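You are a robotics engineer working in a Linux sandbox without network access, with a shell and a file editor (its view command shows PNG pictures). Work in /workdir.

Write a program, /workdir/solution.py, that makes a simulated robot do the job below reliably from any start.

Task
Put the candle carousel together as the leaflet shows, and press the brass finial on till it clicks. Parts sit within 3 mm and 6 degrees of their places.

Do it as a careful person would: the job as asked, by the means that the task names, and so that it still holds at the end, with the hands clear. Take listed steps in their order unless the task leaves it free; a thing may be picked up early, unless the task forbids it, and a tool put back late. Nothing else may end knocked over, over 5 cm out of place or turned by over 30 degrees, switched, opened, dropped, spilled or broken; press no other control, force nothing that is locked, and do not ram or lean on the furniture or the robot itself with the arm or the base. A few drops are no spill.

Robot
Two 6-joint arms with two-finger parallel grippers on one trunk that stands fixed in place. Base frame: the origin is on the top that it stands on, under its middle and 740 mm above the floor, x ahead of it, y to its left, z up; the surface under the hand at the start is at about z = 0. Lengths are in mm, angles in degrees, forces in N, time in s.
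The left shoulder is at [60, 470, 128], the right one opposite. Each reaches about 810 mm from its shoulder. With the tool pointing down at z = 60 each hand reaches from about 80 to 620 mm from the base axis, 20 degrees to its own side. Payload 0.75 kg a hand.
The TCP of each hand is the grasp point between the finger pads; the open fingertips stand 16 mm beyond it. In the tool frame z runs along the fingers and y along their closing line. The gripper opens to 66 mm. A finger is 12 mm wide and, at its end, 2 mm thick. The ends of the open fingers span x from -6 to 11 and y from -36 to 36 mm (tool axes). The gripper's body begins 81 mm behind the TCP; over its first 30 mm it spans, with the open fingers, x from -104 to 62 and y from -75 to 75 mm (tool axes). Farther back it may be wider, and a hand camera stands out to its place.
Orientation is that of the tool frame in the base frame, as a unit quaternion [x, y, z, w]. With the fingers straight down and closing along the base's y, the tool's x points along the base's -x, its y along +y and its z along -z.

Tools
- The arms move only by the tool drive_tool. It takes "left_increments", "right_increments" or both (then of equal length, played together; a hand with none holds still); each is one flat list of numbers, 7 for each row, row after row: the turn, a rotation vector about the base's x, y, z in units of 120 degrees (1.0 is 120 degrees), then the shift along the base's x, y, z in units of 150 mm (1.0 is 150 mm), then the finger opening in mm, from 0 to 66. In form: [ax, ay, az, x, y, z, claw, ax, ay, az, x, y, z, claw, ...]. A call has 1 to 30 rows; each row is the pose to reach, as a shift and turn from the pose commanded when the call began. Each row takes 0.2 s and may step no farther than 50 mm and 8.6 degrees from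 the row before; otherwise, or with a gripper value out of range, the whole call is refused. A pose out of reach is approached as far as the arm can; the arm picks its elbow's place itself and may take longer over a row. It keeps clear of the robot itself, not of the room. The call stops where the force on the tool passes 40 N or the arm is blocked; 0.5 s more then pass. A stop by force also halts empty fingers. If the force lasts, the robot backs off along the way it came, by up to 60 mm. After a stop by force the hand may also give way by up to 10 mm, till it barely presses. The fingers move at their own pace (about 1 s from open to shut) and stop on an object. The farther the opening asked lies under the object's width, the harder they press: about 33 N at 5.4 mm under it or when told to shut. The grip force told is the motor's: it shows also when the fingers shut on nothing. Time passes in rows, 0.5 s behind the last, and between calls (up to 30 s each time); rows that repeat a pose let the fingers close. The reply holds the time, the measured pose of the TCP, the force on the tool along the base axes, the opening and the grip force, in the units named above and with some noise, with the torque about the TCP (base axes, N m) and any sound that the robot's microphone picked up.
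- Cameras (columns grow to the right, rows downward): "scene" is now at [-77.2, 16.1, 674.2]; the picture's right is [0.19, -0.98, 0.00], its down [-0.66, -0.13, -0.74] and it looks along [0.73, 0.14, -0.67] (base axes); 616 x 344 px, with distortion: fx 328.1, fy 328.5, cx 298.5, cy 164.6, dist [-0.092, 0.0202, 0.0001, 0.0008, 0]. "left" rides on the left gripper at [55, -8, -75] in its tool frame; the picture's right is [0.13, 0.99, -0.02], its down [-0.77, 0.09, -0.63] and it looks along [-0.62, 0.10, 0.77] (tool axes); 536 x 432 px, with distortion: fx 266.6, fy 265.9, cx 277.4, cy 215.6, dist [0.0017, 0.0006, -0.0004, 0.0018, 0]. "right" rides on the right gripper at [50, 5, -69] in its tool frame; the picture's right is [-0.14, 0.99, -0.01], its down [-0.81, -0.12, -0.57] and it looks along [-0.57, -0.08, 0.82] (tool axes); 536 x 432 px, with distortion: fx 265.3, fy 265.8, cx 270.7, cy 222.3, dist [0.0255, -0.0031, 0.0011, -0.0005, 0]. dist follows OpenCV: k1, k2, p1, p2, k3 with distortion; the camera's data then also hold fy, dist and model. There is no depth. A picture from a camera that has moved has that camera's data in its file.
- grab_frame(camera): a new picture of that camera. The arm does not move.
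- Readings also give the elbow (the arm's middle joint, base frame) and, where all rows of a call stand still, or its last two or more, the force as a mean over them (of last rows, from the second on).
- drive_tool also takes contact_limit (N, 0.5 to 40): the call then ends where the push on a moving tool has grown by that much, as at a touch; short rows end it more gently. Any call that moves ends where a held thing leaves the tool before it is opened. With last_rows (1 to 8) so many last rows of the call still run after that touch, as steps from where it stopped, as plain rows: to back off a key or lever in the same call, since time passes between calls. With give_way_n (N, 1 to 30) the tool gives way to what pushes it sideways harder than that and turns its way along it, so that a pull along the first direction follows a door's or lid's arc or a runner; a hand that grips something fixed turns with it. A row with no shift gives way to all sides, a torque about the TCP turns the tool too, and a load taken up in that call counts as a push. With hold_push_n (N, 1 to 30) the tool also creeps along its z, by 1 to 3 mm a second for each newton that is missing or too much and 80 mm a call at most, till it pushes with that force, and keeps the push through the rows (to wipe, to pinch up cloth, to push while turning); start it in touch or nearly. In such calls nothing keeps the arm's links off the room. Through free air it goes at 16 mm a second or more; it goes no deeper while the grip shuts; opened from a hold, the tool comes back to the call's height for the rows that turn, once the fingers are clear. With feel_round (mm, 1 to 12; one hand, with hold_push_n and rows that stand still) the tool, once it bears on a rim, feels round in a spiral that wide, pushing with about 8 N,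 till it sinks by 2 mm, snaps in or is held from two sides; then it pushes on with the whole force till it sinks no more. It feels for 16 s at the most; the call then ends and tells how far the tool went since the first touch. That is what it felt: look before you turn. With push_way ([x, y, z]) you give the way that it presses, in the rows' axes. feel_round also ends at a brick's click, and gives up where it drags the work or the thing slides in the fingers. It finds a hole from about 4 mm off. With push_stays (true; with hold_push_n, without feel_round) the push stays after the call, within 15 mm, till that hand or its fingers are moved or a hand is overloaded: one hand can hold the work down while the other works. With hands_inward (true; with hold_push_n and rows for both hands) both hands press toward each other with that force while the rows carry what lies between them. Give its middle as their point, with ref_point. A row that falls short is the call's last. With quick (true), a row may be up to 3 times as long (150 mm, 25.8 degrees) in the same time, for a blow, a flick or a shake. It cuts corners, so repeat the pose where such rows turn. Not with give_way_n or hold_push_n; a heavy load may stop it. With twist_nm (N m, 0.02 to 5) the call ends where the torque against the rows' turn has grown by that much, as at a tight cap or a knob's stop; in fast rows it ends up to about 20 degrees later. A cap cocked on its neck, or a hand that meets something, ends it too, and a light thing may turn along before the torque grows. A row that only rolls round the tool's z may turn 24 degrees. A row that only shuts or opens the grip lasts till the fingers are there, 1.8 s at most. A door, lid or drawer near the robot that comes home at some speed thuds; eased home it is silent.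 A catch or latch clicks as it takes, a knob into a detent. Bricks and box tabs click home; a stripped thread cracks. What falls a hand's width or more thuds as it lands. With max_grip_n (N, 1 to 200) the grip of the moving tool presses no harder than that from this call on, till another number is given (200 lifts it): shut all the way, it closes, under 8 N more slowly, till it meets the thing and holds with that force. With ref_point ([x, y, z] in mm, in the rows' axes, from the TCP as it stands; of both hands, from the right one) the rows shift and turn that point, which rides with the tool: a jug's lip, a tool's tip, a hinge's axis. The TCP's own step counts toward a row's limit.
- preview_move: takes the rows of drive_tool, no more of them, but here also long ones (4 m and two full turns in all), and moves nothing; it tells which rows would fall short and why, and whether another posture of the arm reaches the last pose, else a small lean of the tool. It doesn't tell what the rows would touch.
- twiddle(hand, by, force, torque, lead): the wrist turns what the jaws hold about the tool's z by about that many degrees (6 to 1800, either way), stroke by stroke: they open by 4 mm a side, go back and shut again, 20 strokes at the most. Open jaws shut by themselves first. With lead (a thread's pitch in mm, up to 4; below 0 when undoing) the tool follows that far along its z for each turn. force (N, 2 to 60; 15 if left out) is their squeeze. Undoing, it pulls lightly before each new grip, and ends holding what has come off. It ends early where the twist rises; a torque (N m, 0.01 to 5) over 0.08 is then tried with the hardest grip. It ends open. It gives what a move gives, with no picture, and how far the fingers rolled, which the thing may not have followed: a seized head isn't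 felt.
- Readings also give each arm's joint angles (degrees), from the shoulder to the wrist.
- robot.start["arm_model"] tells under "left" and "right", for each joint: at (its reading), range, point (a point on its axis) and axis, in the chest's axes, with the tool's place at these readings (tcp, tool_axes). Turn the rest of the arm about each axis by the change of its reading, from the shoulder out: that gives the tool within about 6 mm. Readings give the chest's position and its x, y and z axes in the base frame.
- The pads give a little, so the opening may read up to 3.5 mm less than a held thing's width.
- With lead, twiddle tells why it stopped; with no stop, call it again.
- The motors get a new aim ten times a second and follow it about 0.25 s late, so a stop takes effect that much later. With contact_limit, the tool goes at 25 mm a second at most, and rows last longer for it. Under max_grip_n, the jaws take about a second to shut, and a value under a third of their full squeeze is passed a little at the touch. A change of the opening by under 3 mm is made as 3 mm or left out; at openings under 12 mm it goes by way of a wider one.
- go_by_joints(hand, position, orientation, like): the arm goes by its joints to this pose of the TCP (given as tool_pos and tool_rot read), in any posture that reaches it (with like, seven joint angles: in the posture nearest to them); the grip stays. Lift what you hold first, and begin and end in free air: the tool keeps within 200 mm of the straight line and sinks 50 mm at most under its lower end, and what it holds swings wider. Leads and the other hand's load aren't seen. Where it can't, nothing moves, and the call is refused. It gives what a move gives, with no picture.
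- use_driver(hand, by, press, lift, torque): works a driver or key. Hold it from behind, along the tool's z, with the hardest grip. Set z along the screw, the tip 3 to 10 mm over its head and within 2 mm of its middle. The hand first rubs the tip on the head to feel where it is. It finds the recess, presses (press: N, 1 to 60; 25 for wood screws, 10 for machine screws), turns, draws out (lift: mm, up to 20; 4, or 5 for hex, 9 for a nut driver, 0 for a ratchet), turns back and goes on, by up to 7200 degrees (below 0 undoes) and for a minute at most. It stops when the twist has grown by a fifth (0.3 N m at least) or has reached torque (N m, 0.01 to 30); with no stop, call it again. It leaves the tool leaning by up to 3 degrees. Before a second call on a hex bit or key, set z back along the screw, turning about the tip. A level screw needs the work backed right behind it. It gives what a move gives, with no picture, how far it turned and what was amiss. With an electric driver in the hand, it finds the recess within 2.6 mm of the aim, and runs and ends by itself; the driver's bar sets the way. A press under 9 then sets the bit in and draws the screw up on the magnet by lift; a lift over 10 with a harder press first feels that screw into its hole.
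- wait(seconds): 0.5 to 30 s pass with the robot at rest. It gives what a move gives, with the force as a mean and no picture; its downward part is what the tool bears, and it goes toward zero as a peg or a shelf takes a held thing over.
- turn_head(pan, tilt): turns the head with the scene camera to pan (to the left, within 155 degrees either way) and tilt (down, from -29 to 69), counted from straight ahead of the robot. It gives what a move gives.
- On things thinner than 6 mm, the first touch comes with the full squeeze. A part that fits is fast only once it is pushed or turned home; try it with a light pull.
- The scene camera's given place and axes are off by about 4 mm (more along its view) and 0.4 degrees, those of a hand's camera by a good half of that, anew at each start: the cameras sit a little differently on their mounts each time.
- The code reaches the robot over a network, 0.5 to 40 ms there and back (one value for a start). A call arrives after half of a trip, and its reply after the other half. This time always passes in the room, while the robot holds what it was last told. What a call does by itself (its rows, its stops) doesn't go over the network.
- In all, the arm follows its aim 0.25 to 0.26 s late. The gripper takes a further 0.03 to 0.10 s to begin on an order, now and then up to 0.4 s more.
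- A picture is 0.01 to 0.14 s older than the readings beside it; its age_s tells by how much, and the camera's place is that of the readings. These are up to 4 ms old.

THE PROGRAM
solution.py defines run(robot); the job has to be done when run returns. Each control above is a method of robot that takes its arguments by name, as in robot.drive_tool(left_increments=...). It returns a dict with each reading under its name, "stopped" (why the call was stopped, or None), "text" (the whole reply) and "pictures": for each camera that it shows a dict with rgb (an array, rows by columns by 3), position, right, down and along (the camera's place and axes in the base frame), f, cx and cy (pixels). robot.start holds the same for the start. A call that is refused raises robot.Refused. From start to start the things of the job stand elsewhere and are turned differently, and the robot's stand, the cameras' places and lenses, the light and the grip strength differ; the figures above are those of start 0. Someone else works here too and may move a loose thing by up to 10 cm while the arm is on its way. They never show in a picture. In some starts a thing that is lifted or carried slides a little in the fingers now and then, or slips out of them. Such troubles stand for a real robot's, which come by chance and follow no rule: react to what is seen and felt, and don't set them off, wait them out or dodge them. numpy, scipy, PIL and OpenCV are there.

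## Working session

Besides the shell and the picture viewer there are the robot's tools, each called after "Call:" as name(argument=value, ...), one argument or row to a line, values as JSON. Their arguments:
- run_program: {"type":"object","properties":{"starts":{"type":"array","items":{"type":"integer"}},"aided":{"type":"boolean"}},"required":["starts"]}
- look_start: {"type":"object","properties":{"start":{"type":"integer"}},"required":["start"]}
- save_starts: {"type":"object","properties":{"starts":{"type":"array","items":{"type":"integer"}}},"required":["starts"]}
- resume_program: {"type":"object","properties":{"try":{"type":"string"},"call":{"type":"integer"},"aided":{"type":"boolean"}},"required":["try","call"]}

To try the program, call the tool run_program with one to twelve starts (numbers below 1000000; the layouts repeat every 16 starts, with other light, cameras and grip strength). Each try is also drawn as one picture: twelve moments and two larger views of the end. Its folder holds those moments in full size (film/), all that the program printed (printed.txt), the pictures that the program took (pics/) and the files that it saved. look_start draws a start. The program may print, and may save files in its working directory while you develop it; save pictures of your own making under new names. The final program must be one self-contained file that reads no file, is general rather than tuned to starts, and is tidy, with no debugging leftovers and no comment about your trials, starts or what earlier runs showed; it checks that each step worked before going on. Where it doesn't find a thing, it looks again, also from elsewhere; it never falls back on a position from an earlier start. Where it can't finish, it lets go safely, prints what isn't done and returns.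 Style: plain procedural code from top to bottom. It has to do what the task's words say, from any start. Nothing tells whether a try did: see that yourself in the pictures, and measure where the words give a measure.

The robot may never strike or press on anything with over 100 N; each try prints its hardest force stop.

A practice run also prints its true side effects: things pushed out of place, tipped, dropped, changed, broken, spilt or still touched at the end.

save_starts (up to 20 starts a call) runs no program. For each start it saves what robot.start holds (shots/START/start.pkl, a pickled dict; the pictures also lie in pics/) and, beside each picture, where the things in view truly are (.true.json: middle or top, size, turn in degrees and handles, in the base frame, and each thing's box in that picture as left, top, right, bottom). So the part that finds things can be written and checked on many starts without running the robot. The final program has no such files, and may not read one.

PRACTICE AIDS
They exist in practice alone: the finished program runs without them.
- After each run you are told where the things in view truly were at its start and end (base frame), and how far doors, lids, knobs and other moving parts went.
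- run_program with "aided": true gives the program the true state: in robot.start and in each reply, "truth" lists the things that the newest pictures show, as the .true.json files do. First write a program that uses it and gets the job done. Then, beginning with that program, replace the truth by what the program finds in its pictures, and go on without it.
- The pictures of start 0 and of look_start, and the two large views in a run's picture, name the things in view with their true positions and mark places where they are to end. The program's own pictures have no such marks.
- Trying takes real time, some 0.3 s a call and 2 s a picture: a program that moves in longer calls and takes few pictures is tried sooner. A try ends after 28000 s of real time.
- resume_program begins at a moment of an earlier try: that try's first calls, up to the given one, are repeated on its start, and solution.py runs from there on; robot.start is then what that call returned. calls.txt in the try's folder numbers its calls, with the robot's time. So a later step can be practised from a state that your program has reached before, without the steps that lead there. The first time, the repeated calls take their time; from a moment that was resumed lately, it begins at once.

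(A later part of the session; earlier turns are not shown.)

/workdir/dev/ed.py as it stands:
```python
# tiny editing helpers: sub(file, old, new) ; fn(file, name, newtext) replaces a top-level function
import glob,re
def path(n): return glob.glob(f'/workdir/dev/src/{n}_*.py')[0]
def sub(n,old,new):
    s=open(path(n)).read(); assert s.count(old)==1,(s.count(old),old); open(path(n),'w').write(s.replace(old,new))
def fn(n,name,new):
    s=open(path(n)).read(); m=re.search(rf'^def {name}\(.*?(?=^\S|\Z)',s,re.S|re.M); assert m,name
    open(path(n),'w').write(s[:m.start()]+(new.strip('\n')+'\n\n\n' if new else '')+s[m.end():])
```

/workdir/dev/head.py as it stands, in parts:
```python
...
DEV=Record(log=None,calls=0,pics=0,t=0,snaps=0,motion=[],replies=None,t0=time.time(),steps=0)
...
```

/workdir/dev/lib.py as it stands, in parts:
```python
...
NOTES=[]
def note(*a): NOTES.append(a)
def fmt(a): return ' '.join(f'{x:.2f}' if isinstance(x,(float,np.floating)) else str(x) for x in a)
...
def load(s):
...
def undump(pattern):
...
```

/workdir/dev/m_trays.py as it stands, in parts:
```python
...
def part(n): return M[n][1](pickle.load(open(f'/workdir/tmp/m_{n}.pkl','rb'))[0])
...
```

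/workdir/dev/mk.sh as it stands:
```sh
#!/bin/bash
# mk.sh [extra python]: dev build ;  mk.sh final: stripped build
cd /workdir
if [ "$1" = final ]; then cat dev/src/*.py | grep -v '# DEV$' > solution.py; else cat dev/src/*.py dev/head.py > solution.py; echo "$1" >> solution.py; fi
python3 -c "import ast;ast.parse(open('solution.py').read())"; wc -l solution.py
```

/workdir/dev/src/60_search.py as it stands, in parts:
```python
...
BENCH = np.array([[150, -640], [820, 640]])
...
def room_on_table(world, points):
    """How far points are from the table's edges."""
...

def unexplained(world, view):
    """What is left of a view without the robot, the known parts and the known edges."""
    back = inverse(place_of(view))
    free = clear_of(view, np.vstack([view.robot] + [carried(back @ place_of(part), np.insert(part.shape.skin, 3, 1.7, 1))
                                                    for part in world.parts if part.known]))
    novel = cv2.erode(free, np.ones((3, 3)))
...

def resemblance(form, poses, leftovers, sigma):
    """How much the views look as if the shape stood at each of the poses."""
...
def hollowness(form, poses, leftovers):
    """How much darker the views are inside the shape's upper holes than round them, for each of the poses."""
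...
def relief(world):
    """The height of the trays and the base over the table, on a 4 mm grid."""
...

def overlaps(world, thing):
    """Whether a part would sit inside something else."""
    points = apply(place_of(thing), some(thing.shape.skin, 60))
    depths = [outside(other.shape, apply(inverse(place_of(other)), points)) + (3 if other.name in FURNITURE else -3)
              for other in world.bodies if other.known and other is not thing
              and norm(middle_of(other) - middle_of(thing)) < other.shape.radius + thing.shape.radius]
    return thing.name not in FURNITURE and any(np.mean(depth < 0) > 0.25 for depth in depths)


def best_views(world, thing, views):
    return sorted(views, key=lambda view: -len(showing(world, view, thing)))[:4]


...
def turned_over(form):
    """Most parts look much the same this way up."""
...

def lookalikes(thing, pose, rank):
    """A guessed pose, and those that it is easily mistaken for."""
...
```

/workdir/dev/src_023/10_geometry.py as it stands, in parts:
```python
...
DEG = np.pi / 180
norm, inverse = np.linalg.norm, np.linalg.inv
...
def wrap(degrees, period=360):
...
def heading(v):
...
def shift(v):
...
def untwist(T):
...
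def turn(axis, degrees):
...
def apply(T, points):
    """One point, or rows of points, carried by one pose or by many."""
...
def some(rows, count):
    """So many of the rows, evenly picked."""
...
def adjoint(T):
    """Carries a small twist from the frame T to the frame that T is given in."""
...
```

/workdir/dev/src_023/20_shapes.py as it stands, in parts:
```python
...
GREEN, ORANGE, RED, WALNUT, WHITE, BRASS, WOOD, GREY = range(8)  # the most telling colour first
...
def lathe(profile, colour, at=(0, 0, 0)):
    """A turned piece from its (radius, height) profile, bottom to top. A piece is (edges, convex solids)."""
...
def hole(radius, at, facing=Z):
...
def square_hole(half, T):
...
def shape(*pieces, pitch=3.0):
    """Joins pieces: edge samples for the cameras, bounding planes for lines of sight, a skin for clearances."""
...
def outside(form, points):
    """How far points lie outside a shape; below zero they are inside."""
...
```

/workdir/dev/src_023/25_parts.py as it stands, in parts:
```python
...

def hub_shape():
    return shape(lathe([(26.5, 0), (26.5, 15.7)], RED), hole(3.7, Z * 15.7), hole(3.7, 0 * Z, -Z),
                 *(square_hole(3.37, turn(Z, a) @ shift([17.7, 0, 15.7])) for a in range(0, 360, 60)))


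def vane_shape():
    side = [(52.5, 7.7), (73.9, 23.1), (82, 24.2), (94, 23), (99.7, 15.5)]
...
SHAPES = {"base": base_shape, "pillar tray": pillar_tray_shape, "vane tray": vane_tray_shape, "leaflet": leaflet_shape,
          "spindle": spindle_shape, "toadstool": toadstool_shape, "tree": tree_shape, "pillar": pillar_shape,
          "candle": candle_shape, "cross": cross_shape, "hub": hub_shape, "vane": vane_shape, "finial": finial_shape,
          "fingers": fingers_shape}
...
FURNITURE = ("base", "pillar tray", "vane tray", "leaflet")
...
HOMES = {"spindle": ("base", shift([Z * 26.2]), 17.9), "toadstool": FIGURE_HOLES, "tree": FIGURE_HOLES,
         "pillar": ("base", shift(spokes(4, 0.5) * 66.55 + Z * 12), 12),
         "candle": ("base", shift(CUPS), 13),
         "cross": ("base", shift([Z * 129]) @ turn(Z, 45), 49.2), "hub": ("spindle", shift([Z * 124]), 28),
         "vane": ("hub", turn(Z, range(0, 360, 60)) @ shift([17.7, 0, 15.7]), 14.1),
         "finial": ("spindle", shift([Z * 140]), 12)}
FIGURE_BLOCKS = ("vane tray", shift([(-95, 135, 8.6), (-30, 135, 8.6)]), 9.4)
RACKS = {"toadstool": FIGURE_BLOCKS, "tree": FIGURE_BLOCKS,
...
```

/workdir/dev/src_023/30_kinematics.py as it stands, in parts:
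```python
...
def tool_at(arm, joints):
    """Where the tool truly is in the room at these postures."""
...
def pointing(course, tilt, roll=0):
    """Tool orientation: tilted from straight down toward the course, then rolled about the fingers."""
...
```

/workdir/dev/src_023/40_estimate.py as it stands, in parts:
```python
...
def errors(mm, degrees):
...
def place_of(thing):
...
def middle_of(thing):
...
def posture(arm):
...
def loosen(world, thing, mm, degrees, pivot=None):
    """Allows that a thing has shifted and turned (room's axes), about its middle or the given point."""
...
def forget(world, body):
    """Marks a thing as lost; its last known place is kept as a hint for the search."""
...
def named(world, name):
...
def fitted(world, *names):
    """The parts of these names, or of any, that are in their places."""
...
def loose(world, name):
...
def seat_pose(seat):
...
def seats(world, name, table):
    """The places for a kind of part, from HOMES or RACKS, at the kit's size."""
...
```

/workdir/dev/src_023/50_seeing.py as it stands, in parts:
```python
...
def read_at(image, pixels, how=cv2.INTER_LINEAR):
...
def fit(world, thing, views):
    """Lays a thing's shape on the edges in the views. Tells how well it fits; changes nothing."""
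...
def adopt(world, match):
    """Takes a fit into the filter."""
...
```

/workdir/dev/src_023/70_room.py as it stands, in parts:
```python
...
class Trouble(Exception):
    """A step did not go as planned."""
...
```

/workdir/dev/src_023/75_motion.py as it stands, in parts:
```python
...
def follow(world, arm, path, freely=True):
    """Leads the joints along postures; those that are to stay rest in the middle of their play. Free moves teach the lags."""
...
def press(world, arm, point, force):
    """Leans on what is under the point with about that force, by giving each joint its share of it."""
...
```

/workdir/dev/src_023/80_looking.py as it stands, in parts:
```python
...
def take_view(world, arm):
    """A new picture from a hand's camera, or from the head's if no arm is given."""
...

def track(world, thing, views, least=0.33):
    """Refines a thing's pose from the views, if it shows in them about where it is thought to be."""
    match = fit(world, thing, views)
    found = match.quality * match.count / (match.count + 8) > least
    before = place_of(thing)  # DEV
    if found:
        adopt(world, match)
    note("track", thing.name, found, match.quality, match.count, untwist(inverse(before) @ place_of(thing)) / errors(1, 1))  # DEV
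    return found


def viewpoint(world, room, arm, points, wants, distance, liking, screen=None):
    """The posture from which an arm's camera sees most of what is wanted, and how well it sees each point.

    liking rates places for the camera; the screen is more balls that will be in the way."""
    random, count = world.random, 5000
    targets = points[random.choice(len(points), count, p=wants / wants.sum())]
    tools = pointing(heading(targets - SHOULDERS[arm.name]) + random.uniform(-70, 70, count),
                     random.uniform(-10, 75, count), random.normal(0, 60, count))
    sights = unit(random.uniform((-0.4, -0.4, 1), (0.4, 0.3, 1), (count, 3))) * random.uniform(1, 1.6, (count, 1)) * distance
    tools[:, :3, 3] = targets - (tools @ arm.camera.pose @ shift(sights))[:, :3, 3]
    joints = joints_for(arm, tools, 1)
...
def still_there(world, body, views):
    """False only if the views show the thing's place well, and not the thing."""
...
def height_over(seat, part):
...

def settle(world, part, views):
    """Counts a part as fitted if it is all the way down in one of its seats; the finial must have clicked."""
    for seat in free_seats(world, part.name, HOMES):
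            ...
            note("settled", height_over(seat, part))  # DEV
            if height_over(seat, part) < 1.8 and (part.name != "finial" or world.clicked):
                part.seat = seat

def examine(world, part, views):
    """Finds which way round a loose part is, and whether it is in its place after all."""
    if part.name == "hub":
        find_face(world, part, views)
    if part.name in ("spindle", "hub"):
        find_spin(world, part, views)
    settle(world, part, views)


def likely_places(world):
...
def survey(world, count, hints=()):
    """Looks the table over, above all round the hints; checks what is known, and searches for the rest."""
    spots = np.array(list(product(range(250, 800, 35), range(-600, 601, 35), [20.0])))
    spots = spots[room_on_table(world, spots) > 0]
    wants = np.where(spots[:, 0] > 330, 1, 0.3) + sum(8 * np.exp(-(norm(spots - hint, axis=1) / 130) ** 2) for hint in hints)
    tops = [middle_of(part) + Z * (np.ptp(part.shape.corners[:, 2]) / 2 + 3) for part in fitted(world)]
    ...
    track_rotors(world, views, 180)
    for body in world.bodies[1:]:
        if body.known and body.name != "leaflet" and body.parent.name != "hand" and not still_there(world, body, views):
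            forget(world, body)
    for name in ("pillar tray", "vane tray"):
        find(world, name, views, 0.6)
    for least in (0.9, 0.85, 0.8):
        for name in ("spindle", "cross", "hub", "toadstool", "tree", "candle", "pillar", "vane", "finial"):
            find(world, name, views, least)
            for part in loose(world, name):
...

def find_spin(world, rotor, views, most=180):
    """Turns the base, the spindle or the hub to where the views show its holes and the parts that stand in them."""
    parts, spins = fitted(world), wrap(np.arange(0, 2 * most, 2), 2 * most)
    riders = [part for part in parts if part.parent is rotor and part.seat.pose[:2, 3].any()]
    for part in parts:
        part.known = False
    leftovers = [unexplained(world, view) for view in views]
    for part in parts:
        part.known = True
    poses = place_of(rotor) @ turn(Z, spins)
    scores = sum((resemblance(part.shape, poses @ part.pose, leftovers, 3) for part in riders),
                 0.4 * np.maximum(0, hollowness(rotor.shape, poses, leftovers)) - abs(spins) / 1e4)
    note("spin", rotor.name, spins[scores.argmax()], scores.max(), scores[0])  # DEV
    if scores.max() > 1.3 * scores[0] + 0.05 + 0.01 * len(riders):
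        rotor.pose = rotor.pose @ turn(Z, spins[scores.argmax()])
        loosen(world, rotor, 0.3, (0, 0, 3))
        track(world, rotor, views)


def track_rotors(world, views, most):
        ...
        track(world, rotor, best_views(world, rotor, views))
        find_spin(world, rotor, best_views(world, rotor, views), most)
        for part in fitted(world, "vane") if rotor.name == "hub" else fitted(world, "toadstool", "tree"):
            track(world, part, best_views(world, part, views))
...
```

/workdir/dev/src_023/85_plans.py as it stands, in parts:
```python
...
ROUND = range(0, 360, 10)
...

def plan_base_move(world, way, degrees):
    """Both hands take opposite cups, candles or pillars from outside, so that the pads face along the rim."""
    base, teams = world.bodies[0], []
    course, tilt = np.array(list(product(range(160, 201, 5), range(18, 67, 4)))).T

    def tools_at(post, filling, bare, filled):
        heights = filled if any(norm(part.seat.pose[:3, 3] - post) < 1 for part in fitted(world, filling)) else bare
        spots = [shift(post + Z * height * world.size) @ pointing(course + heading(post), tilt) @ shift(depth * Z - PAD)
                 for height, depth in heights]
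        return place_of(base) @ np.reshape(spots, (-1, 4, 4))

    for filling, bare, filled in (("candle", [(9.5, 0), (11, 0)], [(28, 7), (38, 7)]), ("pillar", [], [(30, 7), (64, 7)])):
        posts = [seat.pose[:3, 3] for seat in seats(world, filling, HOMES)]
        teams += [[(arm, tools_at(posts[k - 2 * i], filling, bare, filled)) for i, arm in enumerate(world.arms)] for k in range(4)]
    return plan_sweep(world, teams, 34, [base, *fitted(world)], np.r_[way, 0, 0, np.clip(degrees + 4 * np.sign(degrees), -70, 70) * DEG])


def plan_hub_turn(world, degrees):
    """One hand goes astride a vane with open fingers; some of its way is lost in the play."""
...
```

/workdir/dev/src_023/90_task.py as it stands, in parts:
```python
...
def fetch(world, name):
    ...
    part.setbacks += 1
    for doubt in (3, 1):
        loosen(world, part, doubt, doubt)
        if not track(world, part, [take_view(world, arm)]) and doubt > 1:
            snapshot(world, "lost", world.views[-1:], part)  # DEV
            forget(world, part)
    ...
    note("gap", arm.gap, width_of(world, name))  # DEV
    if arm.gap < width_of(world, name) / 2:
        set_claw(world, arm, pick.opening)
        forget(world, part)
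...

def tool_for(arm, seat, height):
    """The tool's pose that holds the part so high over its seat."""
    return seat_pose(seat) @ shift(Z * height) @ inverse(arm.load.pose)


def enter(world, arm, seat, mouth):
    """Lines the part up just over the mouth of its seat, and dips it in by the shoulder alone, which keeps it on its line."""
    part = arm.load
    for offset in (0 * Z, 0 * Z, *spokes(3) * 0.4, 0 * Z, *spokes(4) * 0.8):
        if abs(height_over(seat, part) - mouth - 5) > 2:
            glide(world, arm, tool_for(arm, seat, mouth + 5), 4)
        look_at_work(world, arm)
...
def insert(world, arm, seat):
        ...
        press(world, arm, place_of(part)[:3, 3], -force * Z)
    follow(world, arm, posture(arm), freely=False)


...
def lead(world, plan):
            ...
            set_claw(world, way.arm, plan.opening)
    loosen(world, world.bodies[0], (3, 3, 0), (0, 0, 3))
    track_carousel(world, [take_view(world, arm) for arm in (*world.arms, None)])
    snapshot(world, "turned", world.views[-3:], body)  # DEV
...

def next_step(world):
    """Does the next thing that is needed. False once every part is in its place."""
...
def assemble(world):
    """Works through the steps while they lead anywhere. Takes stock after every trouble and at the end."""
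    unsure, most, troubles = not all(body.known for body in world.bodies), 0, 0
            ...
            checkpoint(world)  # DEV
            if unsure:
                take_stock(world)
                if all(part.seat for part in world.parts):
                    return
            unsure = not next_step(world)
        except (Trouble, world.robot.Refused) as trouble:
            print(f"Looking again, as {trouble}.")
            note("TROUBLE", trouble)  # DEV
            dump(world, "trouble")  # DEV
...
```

```bash
cd /workdir && python3 - <<'E'
import sys; sys.path.insert(0,'dev')
from ed import *
# hub
fn(25,'hub_shape','''
def hub_shape():
    faces = (shift(Z * 15.7), turn(X, 180))
    return shape(lathe([(26.5, 0), (26.5, 15.7)], RED), hole(3.7, Z * 15.7), hole(3.7, 0 * Z, -Z),
                 *(square_hole(3.37, face @ turn(Z, a) @ shift(X * 17.7)) for face in faces for a in range(0, 360, 60)))
''')
sub(25,'''FIGURE_BLOCKS = (''','''LOCKED_BY = {"spindle": "cross", "pillar": "cross", "cross": "hub", "hub": "finial"}
FIGURE_BLOCKS = (''')
# turn_over
sub(60,'''def lookalikes(''','''def turn_over(world, part):
    """Takes a part to lie the other way up, in the same place."""
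    part.pose = part.pose @ turned_over(part.shape)
    F = adjoint(turned_over(part.shape))
    world.spread[part.slot] = F @ world.spread[part.slot]
    world.spread[:, part.slot] = world.spread[:, part.slot] @ F.T


def lookalikes(''')
fn(80,'track','''
def track(world, thing, views, least=0.33):
    """Refines a thing's pose from the views, if it shows in them about where it is thought to be.

    Only its peg tells which way up a vane is, and only its tip a lying candle, so both ways are tried."""
    match = fit(world, thing, views)
    if not thing.seat and (thing.name == "vane" or thing.name == "candle" and place_of(thing)[2, 2] < 0.7):
        turn_over(world, thing)
        twin = fit(world, thing, views)
        note("twin", thing.name, twin.quality - match.quality)  # DEV
        if twin.quality > match.quality + 0.015:
            match = twin
        else:
            turn_over(world, thing)
    found = match.quality * match.count / (match.count + 8) > least
    before = place_of(thing)  # DEV
    if found:
        adopt(world, match)
    note("track", thing.name, found, match.quality, match.count, untwist(inverse(before) @ place_of(thing)) / errors(1, 1))  # DEV
    return found
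''')
fn(80,'find_face','')
fn(80,'examine','''
def examine(world, part, views):
    """Finds which way round a loose part is, and whether it is in its place after all."""
    if part.name in ("pillar", "cross", "hub") and place_of(part)[2, 2] < 0:
        turn_over(world, part)
    if part.name in ("spindle", "hub"):
        find_spin(world, part, views)
    settle(world, part, views, 2.2)
''')
sub(80,'''def settle(world, part, views):
    """Counts a part as fitted if it is all the way down in one of its seats; the finial must have clicked."""''','''def settle(world, part, views, within):
    """Counts a part as fitted if it is so near to the bottom of one of its seats; the finial must have clicked."""''')
sub(80,'height_over(seat, part) < 1.8 and','height_over(seat, part) < within and')
fn(80,'find_spin','''
def find_spin(world, rotor, views, most=180):
    """Turns the base, the spindle or the hub to where the views show its holes and the parts that stand in them."""
    spins = wrap(np.arange(0, 2 * most, 2), 2 * most)
    riders = [part for part in fitted(world) if part.parent is rotor and part.seat.pose[:2, 3].any()]
    leftovers = [unexplained(world, view, [rotor, *riders]) for view in views]
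    poses = place_of(rotor) @ turn(Z, spins)
    scores = sum((resemblance(part.shape, poses @ part.pose, leftovers, 3) for part in riders),
                 0.4 * np.maximum(0, hollowness(rotor.shape, poses, leftovers)) - abs(spins) / 1e4)
    note("spin", rotor.name, spins[scores.argmax()], scores.max(), scores[0])  # DEV
    if scores.max() > 1.3 * scores[0] + 0.05 + 0.01 * len(riders):
        spin = turn(Z, spins[scores.argmax()])
        rotor.pose = rotor.pose @ spin
        for hub in named(world, "hub"):
            if hub.parent is rotor:
                hub.pose = inverse(spin) @ hub.pose
        loosen(world, rotor, 0.3, (0, 0, 3))
        track(world, rotor, views)
''')
sub(60,'''def unexplained(world, view):
    """What is left of a view without the robot, the known parts and the known edges."""''','''def unexplained(world, view, but=()):
    """What is left of a view without the robot, the known parts and the known edges."""''')
sub(60,'for part in world.parts if part.known]))','for part in world.parts if part.known and part not in but]))')
sub(80,'''        find_spin(world, rotor, best_views(world, rotor, views), most)
''','''        dragged = rotor.name == "spindle" and fitted(world, "hub")
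        find_spin(world, rotor, best_views(world, rotor, views), 180 if dragged else most)
''')
# survey
sub(80,'''    spots = spots[room_on_table(world, spots) > 0]
''','''    spots[::3, 2] = 90
    spots = spots[room_on_table(world, spots) > 0]
''')
sub(80,'''    for body in world.bodies[1:]:
        if body.known and body.name != "leaflet" and body.parent.name != "hand" and not still_there(world, body, views):
            forget(world, body)
''','''    for body in world.bodies[1:]:
        locked = body.seat and body.name in LOCKED_BY and fitted(world, LOCKED_BY[body.name])
        if body.known and body.name != "leaflet" and body.parent.name != "hand" and not locked:
            if not still_there(world, body, views):
                forget(world, body)
            elif body.name in ("pillar", "candle"):
                body.seat = None  # they stay as high as they are left, so their height is measured anew below
''')
# plans
fn(85,'plan_base_move','''
def plan_base_move(world, way, degrees):
    """Both hands take opposite cups or pillars from outside, so that the pads face along the rim."""
    base, teams = world.bodies[0], []
    course, tilt = np.array(list(product(range(160, 201, 5), range(18, 67, 4)))).T

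    def tools_at(post, spots):
        tools = [shift(post + Z * height * world.size) @ pointing(course + heading(post), tilt) @ shift(depth * Z - PAD)
                 for height, depth in spots]
        return place_of(base) @ np.vstack(tools)

    for filling, spots in (("candle", [(9.5, 0), (11, 0)]), ("pillar", [(30, 7), (64, 7)])):
        posts = [seat.pose[:3, 3] for seat in seats(world, filling, HOMES)]
        there = [filling == "candle" or any(norm(part.seat.pose[:3, 3] - post) < 1 for part in fitted(world, filling)) for post in posts]
        teams += [[(arm, tools_at(posts[k - 2 * i], spots)) for i, arm in enumerate(world.arms)]
                  for k in range(4) if there[k] and there[k - 2]]
    return plan_sweep(world, teams, 34, [base, *fitted(world)], np.r_[way, 0, 0, np.clip(degrees + 4 * np.sign(degrees), -70, 70) * DEG])
''')
# task
sub(90,'''    for doubt in (3, 1):
        loosen(world, part, doubt, doubt)
        if not track(world, part, [take_view(world, arm)]) and doubt > 1:
''','''    for doubt, least in ((3, max(0.3, 0.45 - 0.03 * part.setbacks)), (1, 0.2)):
        loosen(world, part, doubt, doubt)
        if not track(world, part, [take_view(world, arm)], least):
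''')
sub(90,'''    if arm.gap < width_of(world, name) / 2:
''','''    if not width_of(world, name) / 2 < arm.gap < width_of(world, name) + (3 if pick.seat else 20):
''')
fn(90,'tool_for','''
def tool_for(arm, seat, height):
    """The tool's pose that holds the part so high over its seat; a round part is held from the side that was planned."""
    pose = seat_pose(seat) @ shift(Z * height)
    if HOLDS[arm.load.name][1] is ROUND:
        pose = pose @ turn(Z, heading((inverse(pose) @ tool_at(arm, seat.joints) @ arm.load.pose)[:3, 0]))
    tool = pose @ inverse(arm.load.pose)
    if norm(untwist(inverse(tool) @ tool_at(arm, seat.joints))[3:]) > 30 * DEG:
        raise Trouble(f"the {arm.load.name} or its seat has turned")
    return tool
''')
sub(90,'''    follow(world, arm, posture(arm), freely=False)
''','''    press(world, arm, place_of(part)[:3, 3], -1.5 * Z)
''')
sub(90,'''        settle(world, part, views)
''','''        settle(world, part, views, 1.4 if part.name == "candle" and part.setbacks < 3 else 2)
''')
fn(90,'next_step','''
def due(world):
    """The name of the next part to be fitted, if any."""
    return next((part.name for part in world.parts if not part.seat), None)


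def next_step(world, name):
    """Does the next thing that is needed to fit a part of that name."""
    if holding := [arm for arm in world.arms if arm.load]:
        deliver(world, holding[0])
    elif not loose(world, name):
        raise Trouble(f"the {name} was not found")
    elif plan := plan_preparation(world, name):
        lead(world, plan)
    else:
        fetch(world, name)
''')
sub(90,'''            if unsure:
                take_stock(world)
                if all(part.seat for part in world.parts):
                    return
            unsure = not next_step(world)
''','''            if unsure:
                take_stock(world)
            name = due(world)
            if name is None:
                return
            next_step(world, name)
            unsure = due(world) != name and due(world) in ("cross", None)
''')
sub(90,'Takes stock after every trouble and at the end.','Takes stock after every trouble, before the cross and at the end.')
E
grep -n "def pointing" -A8 dev/src/30_kinematics.py; grep -n "def tool_at" -A4 dev/src/30_kinematics.py
cat > tmp/t14.py <<'E'
import sys; sys.path.insert(0,'/workdir/dev')
from lib import *
for f in sorted(glob.glob('/workdir/runs/02[23]_start*/world_00*_survey.pkl')):
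    w,views=pickle.load(open(f,'rb'))
    H=cv2.erode(relief(w),np.ones((3,3))); r=[]
    for p in w.parts:
        if p.known:
            P=apply(inverse(place_of(w.table))@place_of(p),some(p.shape.skin,60))
            d=read_at(H,((P[:,:2]-BENCH[0])/4-.5)[None])[0]-P[:,2]
            if np.mean(d>3)>0.1: r.append(f'{p.name} {np.mean(d>3):.2f}/{np.mean(d>2):.2f} z{p.pose[2,2]:.1f}')
    print(f.split('/')[3],r)
E
python3 tmp/t14.py
```

```text
58:def pointing(course, tilt, roll=0):
59-    """Tool orientation: tilted from straight down toward the course, then rolled about the fingers."""
60-    return turn(Z, course) @ turn(Y, 180 - tilt) @ turn(Z, roll)
61-
62-
63-# ---------------------------------------------------------------- the arms' bulk, as balls (x, y, z, radius)
64-
65-def balls(radius, xs, ys, zs):
66-    """Balls whose middles fill the given spans."""
35:def tool_at(arm, joints):
36-    """Where the tool truly is in the room at these postures."""
37-    return arm.parent.pose @ frames(arm, joints)[..., -1, :, :] @ arm.hand.pose
38-
39-
022_start112 []
022_start113 []
022_start113 ['pillar 0.18/0.18 z1.0', 'pillar 0.18/0.18 z1.0', 'candle 0.12/0.15 z1.0', 'candle 0.18/0.22 z1.0']
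022_start114 []
022_start114 ['pillar 0.18/0.18 z1.0', 'pillar 0.18/0.18 z1.0', 'pillar 0.18/0.18 z1.0', 'candle 0.17/0.17 z1.0', 'candle 0.18/0.18 z1.0', 'candle 0.17/0.17 z1.0', 'candle 0.18/0.22 z1.0']
022_start115 []
022_start115 ['pillar 0.18/0.18 z1.0', 'pillar 0.18/0.18 z1.0', 'candle 0.18/0.22 z1.0', 'candle 0.18/0.22 z1.0', 'candle 0.18/0.20 z1.0']
022_start116 []
022_start116 ['pillar 0.18/0.18 z1.0', 'pillar 0.18/0.18 z1.0', 'pillar 0.18/0.18 z1.0', 'candle 0.18/0.22 z1.0', 'candle 0.18/0.22 z1.0', 'candle 0.18/0.22 z1.0', 'candle 0.18/0.20 z1.0']
022_start116 ['pillar 0.18/0.18 z1.0', 'pillar 0.18/0.18 z1.0', 'pillar 0.18/0.18 z1.0', 'pillar 0.18/0.18 z1.0', 'candle 0.18/0.22 z1.0', 'candle 0.18/0.22 z1.0', 'candle 0.18/0.22 z1.0', 'candle 0.18/0.18 z1.0']
022_start116 ['pillar 0.18/0.18 z1.0', 'pillar 0.18/0.18 z1.0', 'pillar 0.18/0.18 z1.0', 'pillar 0.18/0.18 z1.0', 'candle 0.18/0.22 z1.0', 'candle 0.18/0.22 z1.0', 'candle 0.18/0.22 z1.0', 'candle 0.18/0.18 z1.0']
022_start117 []
022_start117 ['pillar 0.18/0.18 z1.0', 'pillar 0.18/0.18 z1.0', 'pillar 0.18/0.18 z1.0', 'candle 0.18/0.22 z1.0', 'candle 0.18/0.22 z1.0', 'candle 0.63/0.65 z0.0']
022_start118 []
022_start119 []
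022_start119 ['pillar 0.18/0.18 z1.0', 'pillar 0.18/0.18 z1.0', 'pillar 0.18/0.18 z1.0', 'pillar 0.18/0.18 z1.0', 'candle 0.18/0.22 z1.0', 'candle 0.18/0.22 z1.0', 'candle 0.18/0.18 z1.0']
022_start119 ['pillar 0.18/0.18 z1.0', 'pillar 0.18/0.18 z1.0', 'pillar 0.18/0.18 z1.0', 'pillar 0.18/0.18 z1.0', 'candle 0.18/0.22 z1.0', 'candle 0.18/0.22 z1.0', 'candle 0.18/0.20 z1.0']
023_start120 []
023_start121 []
023_start122 []
023_start123 []
023_start124 []
023_start125 []
023_start125 ['pillar 0.18/0.18 z1.0', 'pillar 0.18/0.18 z1.0', 'pillar 0.18/0.18 z1.0', 'candle 0.18/0.18 z1.0', 'candle 0.18/0.18 z1.0', 'candle 0.18/0.18 z1.0', 'candle 0.18/0.22 z1.0']
023_start126 []
023_start126 ['pillar 0.18/0.18 z1.0', 'pillar 0.18/0.18 z1.0', 'pillar 0.18/0.18 z1.0', 'pillar 0.18/0.18 z1.0', 'candle 0.18/0.18 z1.0', 'candle 0.18/0.18 z1.0', 'candle 0.18/0.22 z1.0']
023_start126 ['pillar 0.18/0.18 z1.0', 'pillar 0.18/0.18 z1.0', 'pillar 0.18/0.18 z1.0', 'candle 0.18/0.18 z1.0', 'candle 0.18/0.18 z1.0', 'candle 0.18/0.22 z1.0']
023_start127 []
023_start127 ['pillar 0.18/0.18 z1.0', 'pillar 0.18/0.18 z1.0', 'pillar 0.18/0.18 z1.0', 'pillar 0.18/0.18 z1.0', 'candle 0.18/0.20 z1.0', 'candle 0.17/0.18 z1.0', 'candle 0.18/0.20 z1.0']
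```

```bash
cd /workdir && sed -i "s#02\[23\]_start\*/world_00\*_survey.pkl#02[23]_start*/world_*_trouble.pkl#; s/np.mean(d>3)>0.1:/np.mean(d>3)>(0.19 if p.pose[2,2]>.9 else .02):/; s/if p.known:/if p.known or p.setbacks:/; s/    print(f.split('\/')\[3\],r)/    r and print(f.split('\/')[3:],r)/" tmp/t14.py && python3 tmp/t14.py | cut -c1-200 | head -50
```

```text
['022_start112', 'world_0256_trouble.pkl'] ['candle 0.22/0.22 z1.0']
['022_start112', 'world_0427_trouble.pkl'] ['candle 0.20/0.22 z1.0']
['022_start115', 'world_0279_trouble.pkl'] ['candle 0.22/0.22 z1.0', 'candle 0.22/0.22 z1.0']
['022_start115', 'world_0464_trouble.pkl'] ['candle 0.22/0.22 z1.0']
['022_start117', 'world_0444_trouble.pkl'] ['candle 0.63/0.68 z0.0']
['022_start117', 'world_0456_trouble.pkl'] ['candle 0.60/0.63 z0.0']
['022_start117', 'world_0467_trouble.pkl'] ['candle 0.60/0.63 z0.0']
['022_start117', 'world_0478_trouble.pkl'] ['candle 0.60/0.63 z0.0']
['022_start117', 'world_0489_trouble.pkl'] ['candle 0.60/0.63 z0.0']
['022_start117', 'world_0500_trouble.pkl'] ['candle 0.80/0.85 z0.0']
['022_start117', 'world_0511_trouble.pkl'] ['candle 0.80/0.85 z0.0']
['023_start120', 'world_0344_trouble.pkl'] ['pillar 0.28/0.35 z-0.0']
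['023_start124', 'world_0819_trouble.pkl'] ['vane 0.12/0.15 z0.9']
```

```bash
cd /workdir && python3 - <<'E'
import sys; sys.path.insert(0,'dev')
from ed import *
fn(60,'overlaps','''
def overlaps(world, thing):
    """Whether a part would sit inside something else, or lie sunk into what is under it."""
    points = apply(place_of(thing), some(thing.shape.skin, 60))
    depths = [outside(other.shape, apply(inverse(place_of(other)), points)) + (3 if other.name in FURNITURE else -3)
              for other in world.bodies if other.known and other is not thing
              and norm(middle_of(other) - middle_of(thing)) < other.shape.radius + thing.shape.radius]
    if abs(place_of(thing)[2, 2]) < 0.7:
        points = apply(inverse(place_of(world.table)), points)[None]
        depths.append(points[..., 2] + 3 - read_at(cv2.erode(relief(world), None), (points[..., :2] - BENCH[0]) / 4 - 0.5))
    return thing.name not in FURNITURE and any(np.mean(depth < 0) > 0.25 for depth in depths)
''')
sub(90,'''    loosen(world, world.bodies[0], (3, 3, 0), (0, 0, 3))
''','''    loosen(world, world.bodies[0], (5, 5, 0), (0, 0, 5))
''')
E
bash dev/mk.sh ""; cat tmp/t_plan.py | head -50; ps aux | grep replay.py | wc -l
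```

```text
2261 solution.py
import sys; sys.path.insert(0,'dev')
from lib import *
from multiprocessing import Pool
DX=float(os.environ.get('DX',0))
def job(s):
    w=fresh(s); o=f'{s}:'; t0=time.time(); w.bodies[0].pose=shift(X*DX)@w.bodies[0].pose
    for name,n in STEPS:
        o+=f' |{name[:3]}'
        for it in range(2*n+8):
            if all(p.seat for p in named(w,name)): break
            try:
                if plan:=plan_preparation(w,name):
                    b=plan.body; p0=place_of(b); b.pose=inverse(place_of(b.parent))@plan.sweep[-1]@p0; a=heading(plan.sweep[-1][:3,0]); c=sum(x.cost for x in plan.ways)
                    if b.name=='hub': b.pose=b.pose@turn(Z,-10*np.sign(a)); o+=' H'
                    else: o+=f' B{a:.0f}/{norm((place_of(b)-p0)[:3,3]):.0f}'
                    if c>4: o+=f'[{c:.0f}]'
                    continue
                p=plan_pick(w,name); a=p.arm; part=p.part; a.reading=p.joints; a.pose=frames(a,p.joints)[-1]; a.load=part; a.gap=width_of(w,name); part.parent=a.hand; part.pose=inverse(p.grip); part.seat=None
                o+=f' {a.name[0]}{angle(p.grip[:3,2],-Z):.0f}'+('f' if p.grip[2,0]>0.01 else '')+(f"[{c:.0f}]" if (c:=p.cost)>6 else "")
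                q=plan_place(w,a); part.parent=q.carrier; part.pose=q.pose
                if q.depth: part.seat=q
                else: o+=f">t{q.lean:.0f}"
                c=q.cost
                if c>3: o+=f'({c:.0f})'
                a.load=None
            except Trouble as e:
                o+=f' !!{e}'
                for a in w.arms:
                    if a.load: a.load.known=False; a.load=None
                break
    return o+f' {time.time()-t0:.0f}s'
for r in Pool(2).imap(job,[int(a) for a in sys.argv[1:]] or range(16)): print(r,flush=True)
6
```

```bash
cd /workdir && pkill xargs; pkill -f replay.py; cat > tmp/t15.py <<'E'
# re-run survey() on dumped views
import sys; sys.path.insert(0,'/workdir/dev')
import lib
from lib import *
from multiprocessing import Pool
def job(f):
    w,views=undump(f[len('/workdir/runs/'):-4]); t0=time.time()
    new=SHAPES['hub']()
    for field in ("point","offsets","centres","radii","corners","skin","middle","radius"): setattr(new,field,getattr(new,field)*w.size)
    vars(w.shapes['hub']).update(vars(new))
    lib.look_over=lambda *a:views; n0=len(fitted(w)); NOTES.clear()
    survey(w,4)
    return f"{f.split('/')[3:]} fitted {n0}->{len(fitted(w))} unknown {[b.name for b in w.bodies if not b.known]} lying {[p.name for p in w.parts if p.known and p.pose[2,2]<.7 and p.name!='finial']} {time.time()-t0:.0f}s\n   "+' '.join(fmt(a[1:]) for a in NOTES if a[0] in('settled',))+' | '+' '.join(fmt(a[1:]) for a in NOTES if a[0] in('spin',))
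F=[sorted(glob.glob(d+'/world_*_survey.pkl'))[int(sys.argv[2])] for d in sorted(glob.glob('/workdir/runs/'+sys.argv[1]))]
for r in Pool(2).imap(job,F): print(r,flush=True)
E
python3 tmp/t15.py '023_start*' -1; python3 tmp/t15.py '023_start12[0-3]' 0; python3 tmp/t_plan.py 1 5
```

```text
['023_start120', 'world_1557_survey.pkl'] fitted 20->20 unknown [] lying [] 3s
   0.17 -0.02 0.28 0.85 | base 0.00 0.82 0.82 spindle 0.00 0.20 0.20 hub 0.00 0.89 0.89
['023_start121', 'world_1026_survey.pkl'] fitted 20->19 unknown [] lying [] 3s
   2.62 0.95 1.58 0.53 2.97 2.98 | base 0.00 0.82 0.82 spindle 0.00 0.19 0.19 hub 0.00 0.97 0.97
['023_start122', 'world_1292_survey.pkl'] fitted 20->19 unknown [] lying [] 3s
   0.27 0.40 1.14 2.41 2.27 2.32 | base -90.00 0.88 0.88 spindle -8.00 0.25 0.21 hub 0.00 0.91 0.91
['023_start123', 'world_1212_survey.pkl'] fitted 20->20 unknown [] lying [] 3s
   1.16 0.11 1.15 0.23 | base 90.00 1.04 1.02 spindle 2.00 0.18 0.17 hub -2.00 0.80 0.74
['023_start124', 'world_1108_survey.pkl'] fitted 20->19 unknown [] lying [] 3s
   0.83 1.34 2.26 0.12 2.33 2.33 | base 0.00 0.77 0.77 spindle -10.00 0.15 0.14 hub 0.00 0.91 0.91
['023_start125', 'world_1322_survey.pkl'] fitted 20->19 unknown [] lying [] 3s
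   3.44 0.86 0.66 0.57 3.53 3.54 | base 0.00 0.86 0.86 spindle 0.00 0.20 0.20 hub 0.00 1.08 1.08
['023_start126', 'world_1254_survey.pkl'] fitted 20->19 unknown [] lying [] 3s
   0.86 0.87 2.26 0.24 2.31 2.33 | base -180.00 1.12 1.12 spindle 4.00 0.27 0.27 hub 0.00 0.66 0.66
['023_start127', 'world_1226_survey.pkl'] fitted 20->20 unknown [] lying [] 4s
   1.28 0.42 1.27 0.13 | base -90.00 0.94 0.89 spindle 0.00 0.23 0.23 hub 0.00 0.77 0.77
['023_start120', 'world_0053_survey.pkl'] fitted 0->0 unknown ['pillar'] lying [] 60s
    | base 0.00 0.23 0.23 spindle -16.00 0.31 0.00 hub 0.00 0.38 0.38 spindle 0.00 0.31 0.31 hub 0.00 0.38 0.38 spindle 0.00 0.31 0.31 hub 0.00 0.38 0.38
['023_start121', 'world_0053_survey.pkl'] fitted 0->0 unknown [] lying [] 67s
    | base 0.00 0.20 0.20 spindle 0.00 0.33 0.33 hub 0.00 0.26 0.26 spindle 0.00 0.34 0.34 hub 0.00 0.26 0.26 spindle 0.00 0.34 0.34 hub 0.00 0.26 0.26
['023_start122', 'world_0055_survey.pkl'] fitted 0->0 unknown [] lying [] 49s
    | base 0.00 0.28 0.28 spindle 0.00 0.26 0.26 hub 0.00 0.37 0.37 spindle 0.00 0.26 0.26 hub 0.00 0.37 0.37 spindle 0.00 0.26 0.26 hub 0.00 0.37 0.37
['023_start123', 'world_0055_survey.pkl'] fitted 0->0 unknown [] lying [] 51s
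    | base 0.00 0.29 0.29 spindle 68.00 0.35 0.02 hub 0.00 0.38 0.38 spindle 0.00 0.36 0.36 hub 0.00 0.38 0.38 spindle 0.00 0.36 0.36 hub 0.00 0.38 0.38
1: |spi r36 |tre l30 |toa l30 |pil r42 r42 r42 l48 |can r18 r24 B-46/27[4] r24 B-46/7[6] B-56/4[4] r18 |cro r18 |hub l24 |van l12 H l12 H l18 H l21>t0(3) l18 H l18 H l6 |fin l48 79s
5: |spi r36 |tre l42 |toa l42 |pil r42 r42 r42 r18 |can r18 r18 r12 r18 |cro r172f>t92(47) r36 |hub l179>t112(58) l48f |van l30 H l30 H l30 H l36 H l30 H l30 |fin l48 69s
```

```bash
cd /workdir && bash dev/mk.sh "" && cp -r dev/src dev/src_024
```

```text
2261 solution.py
```

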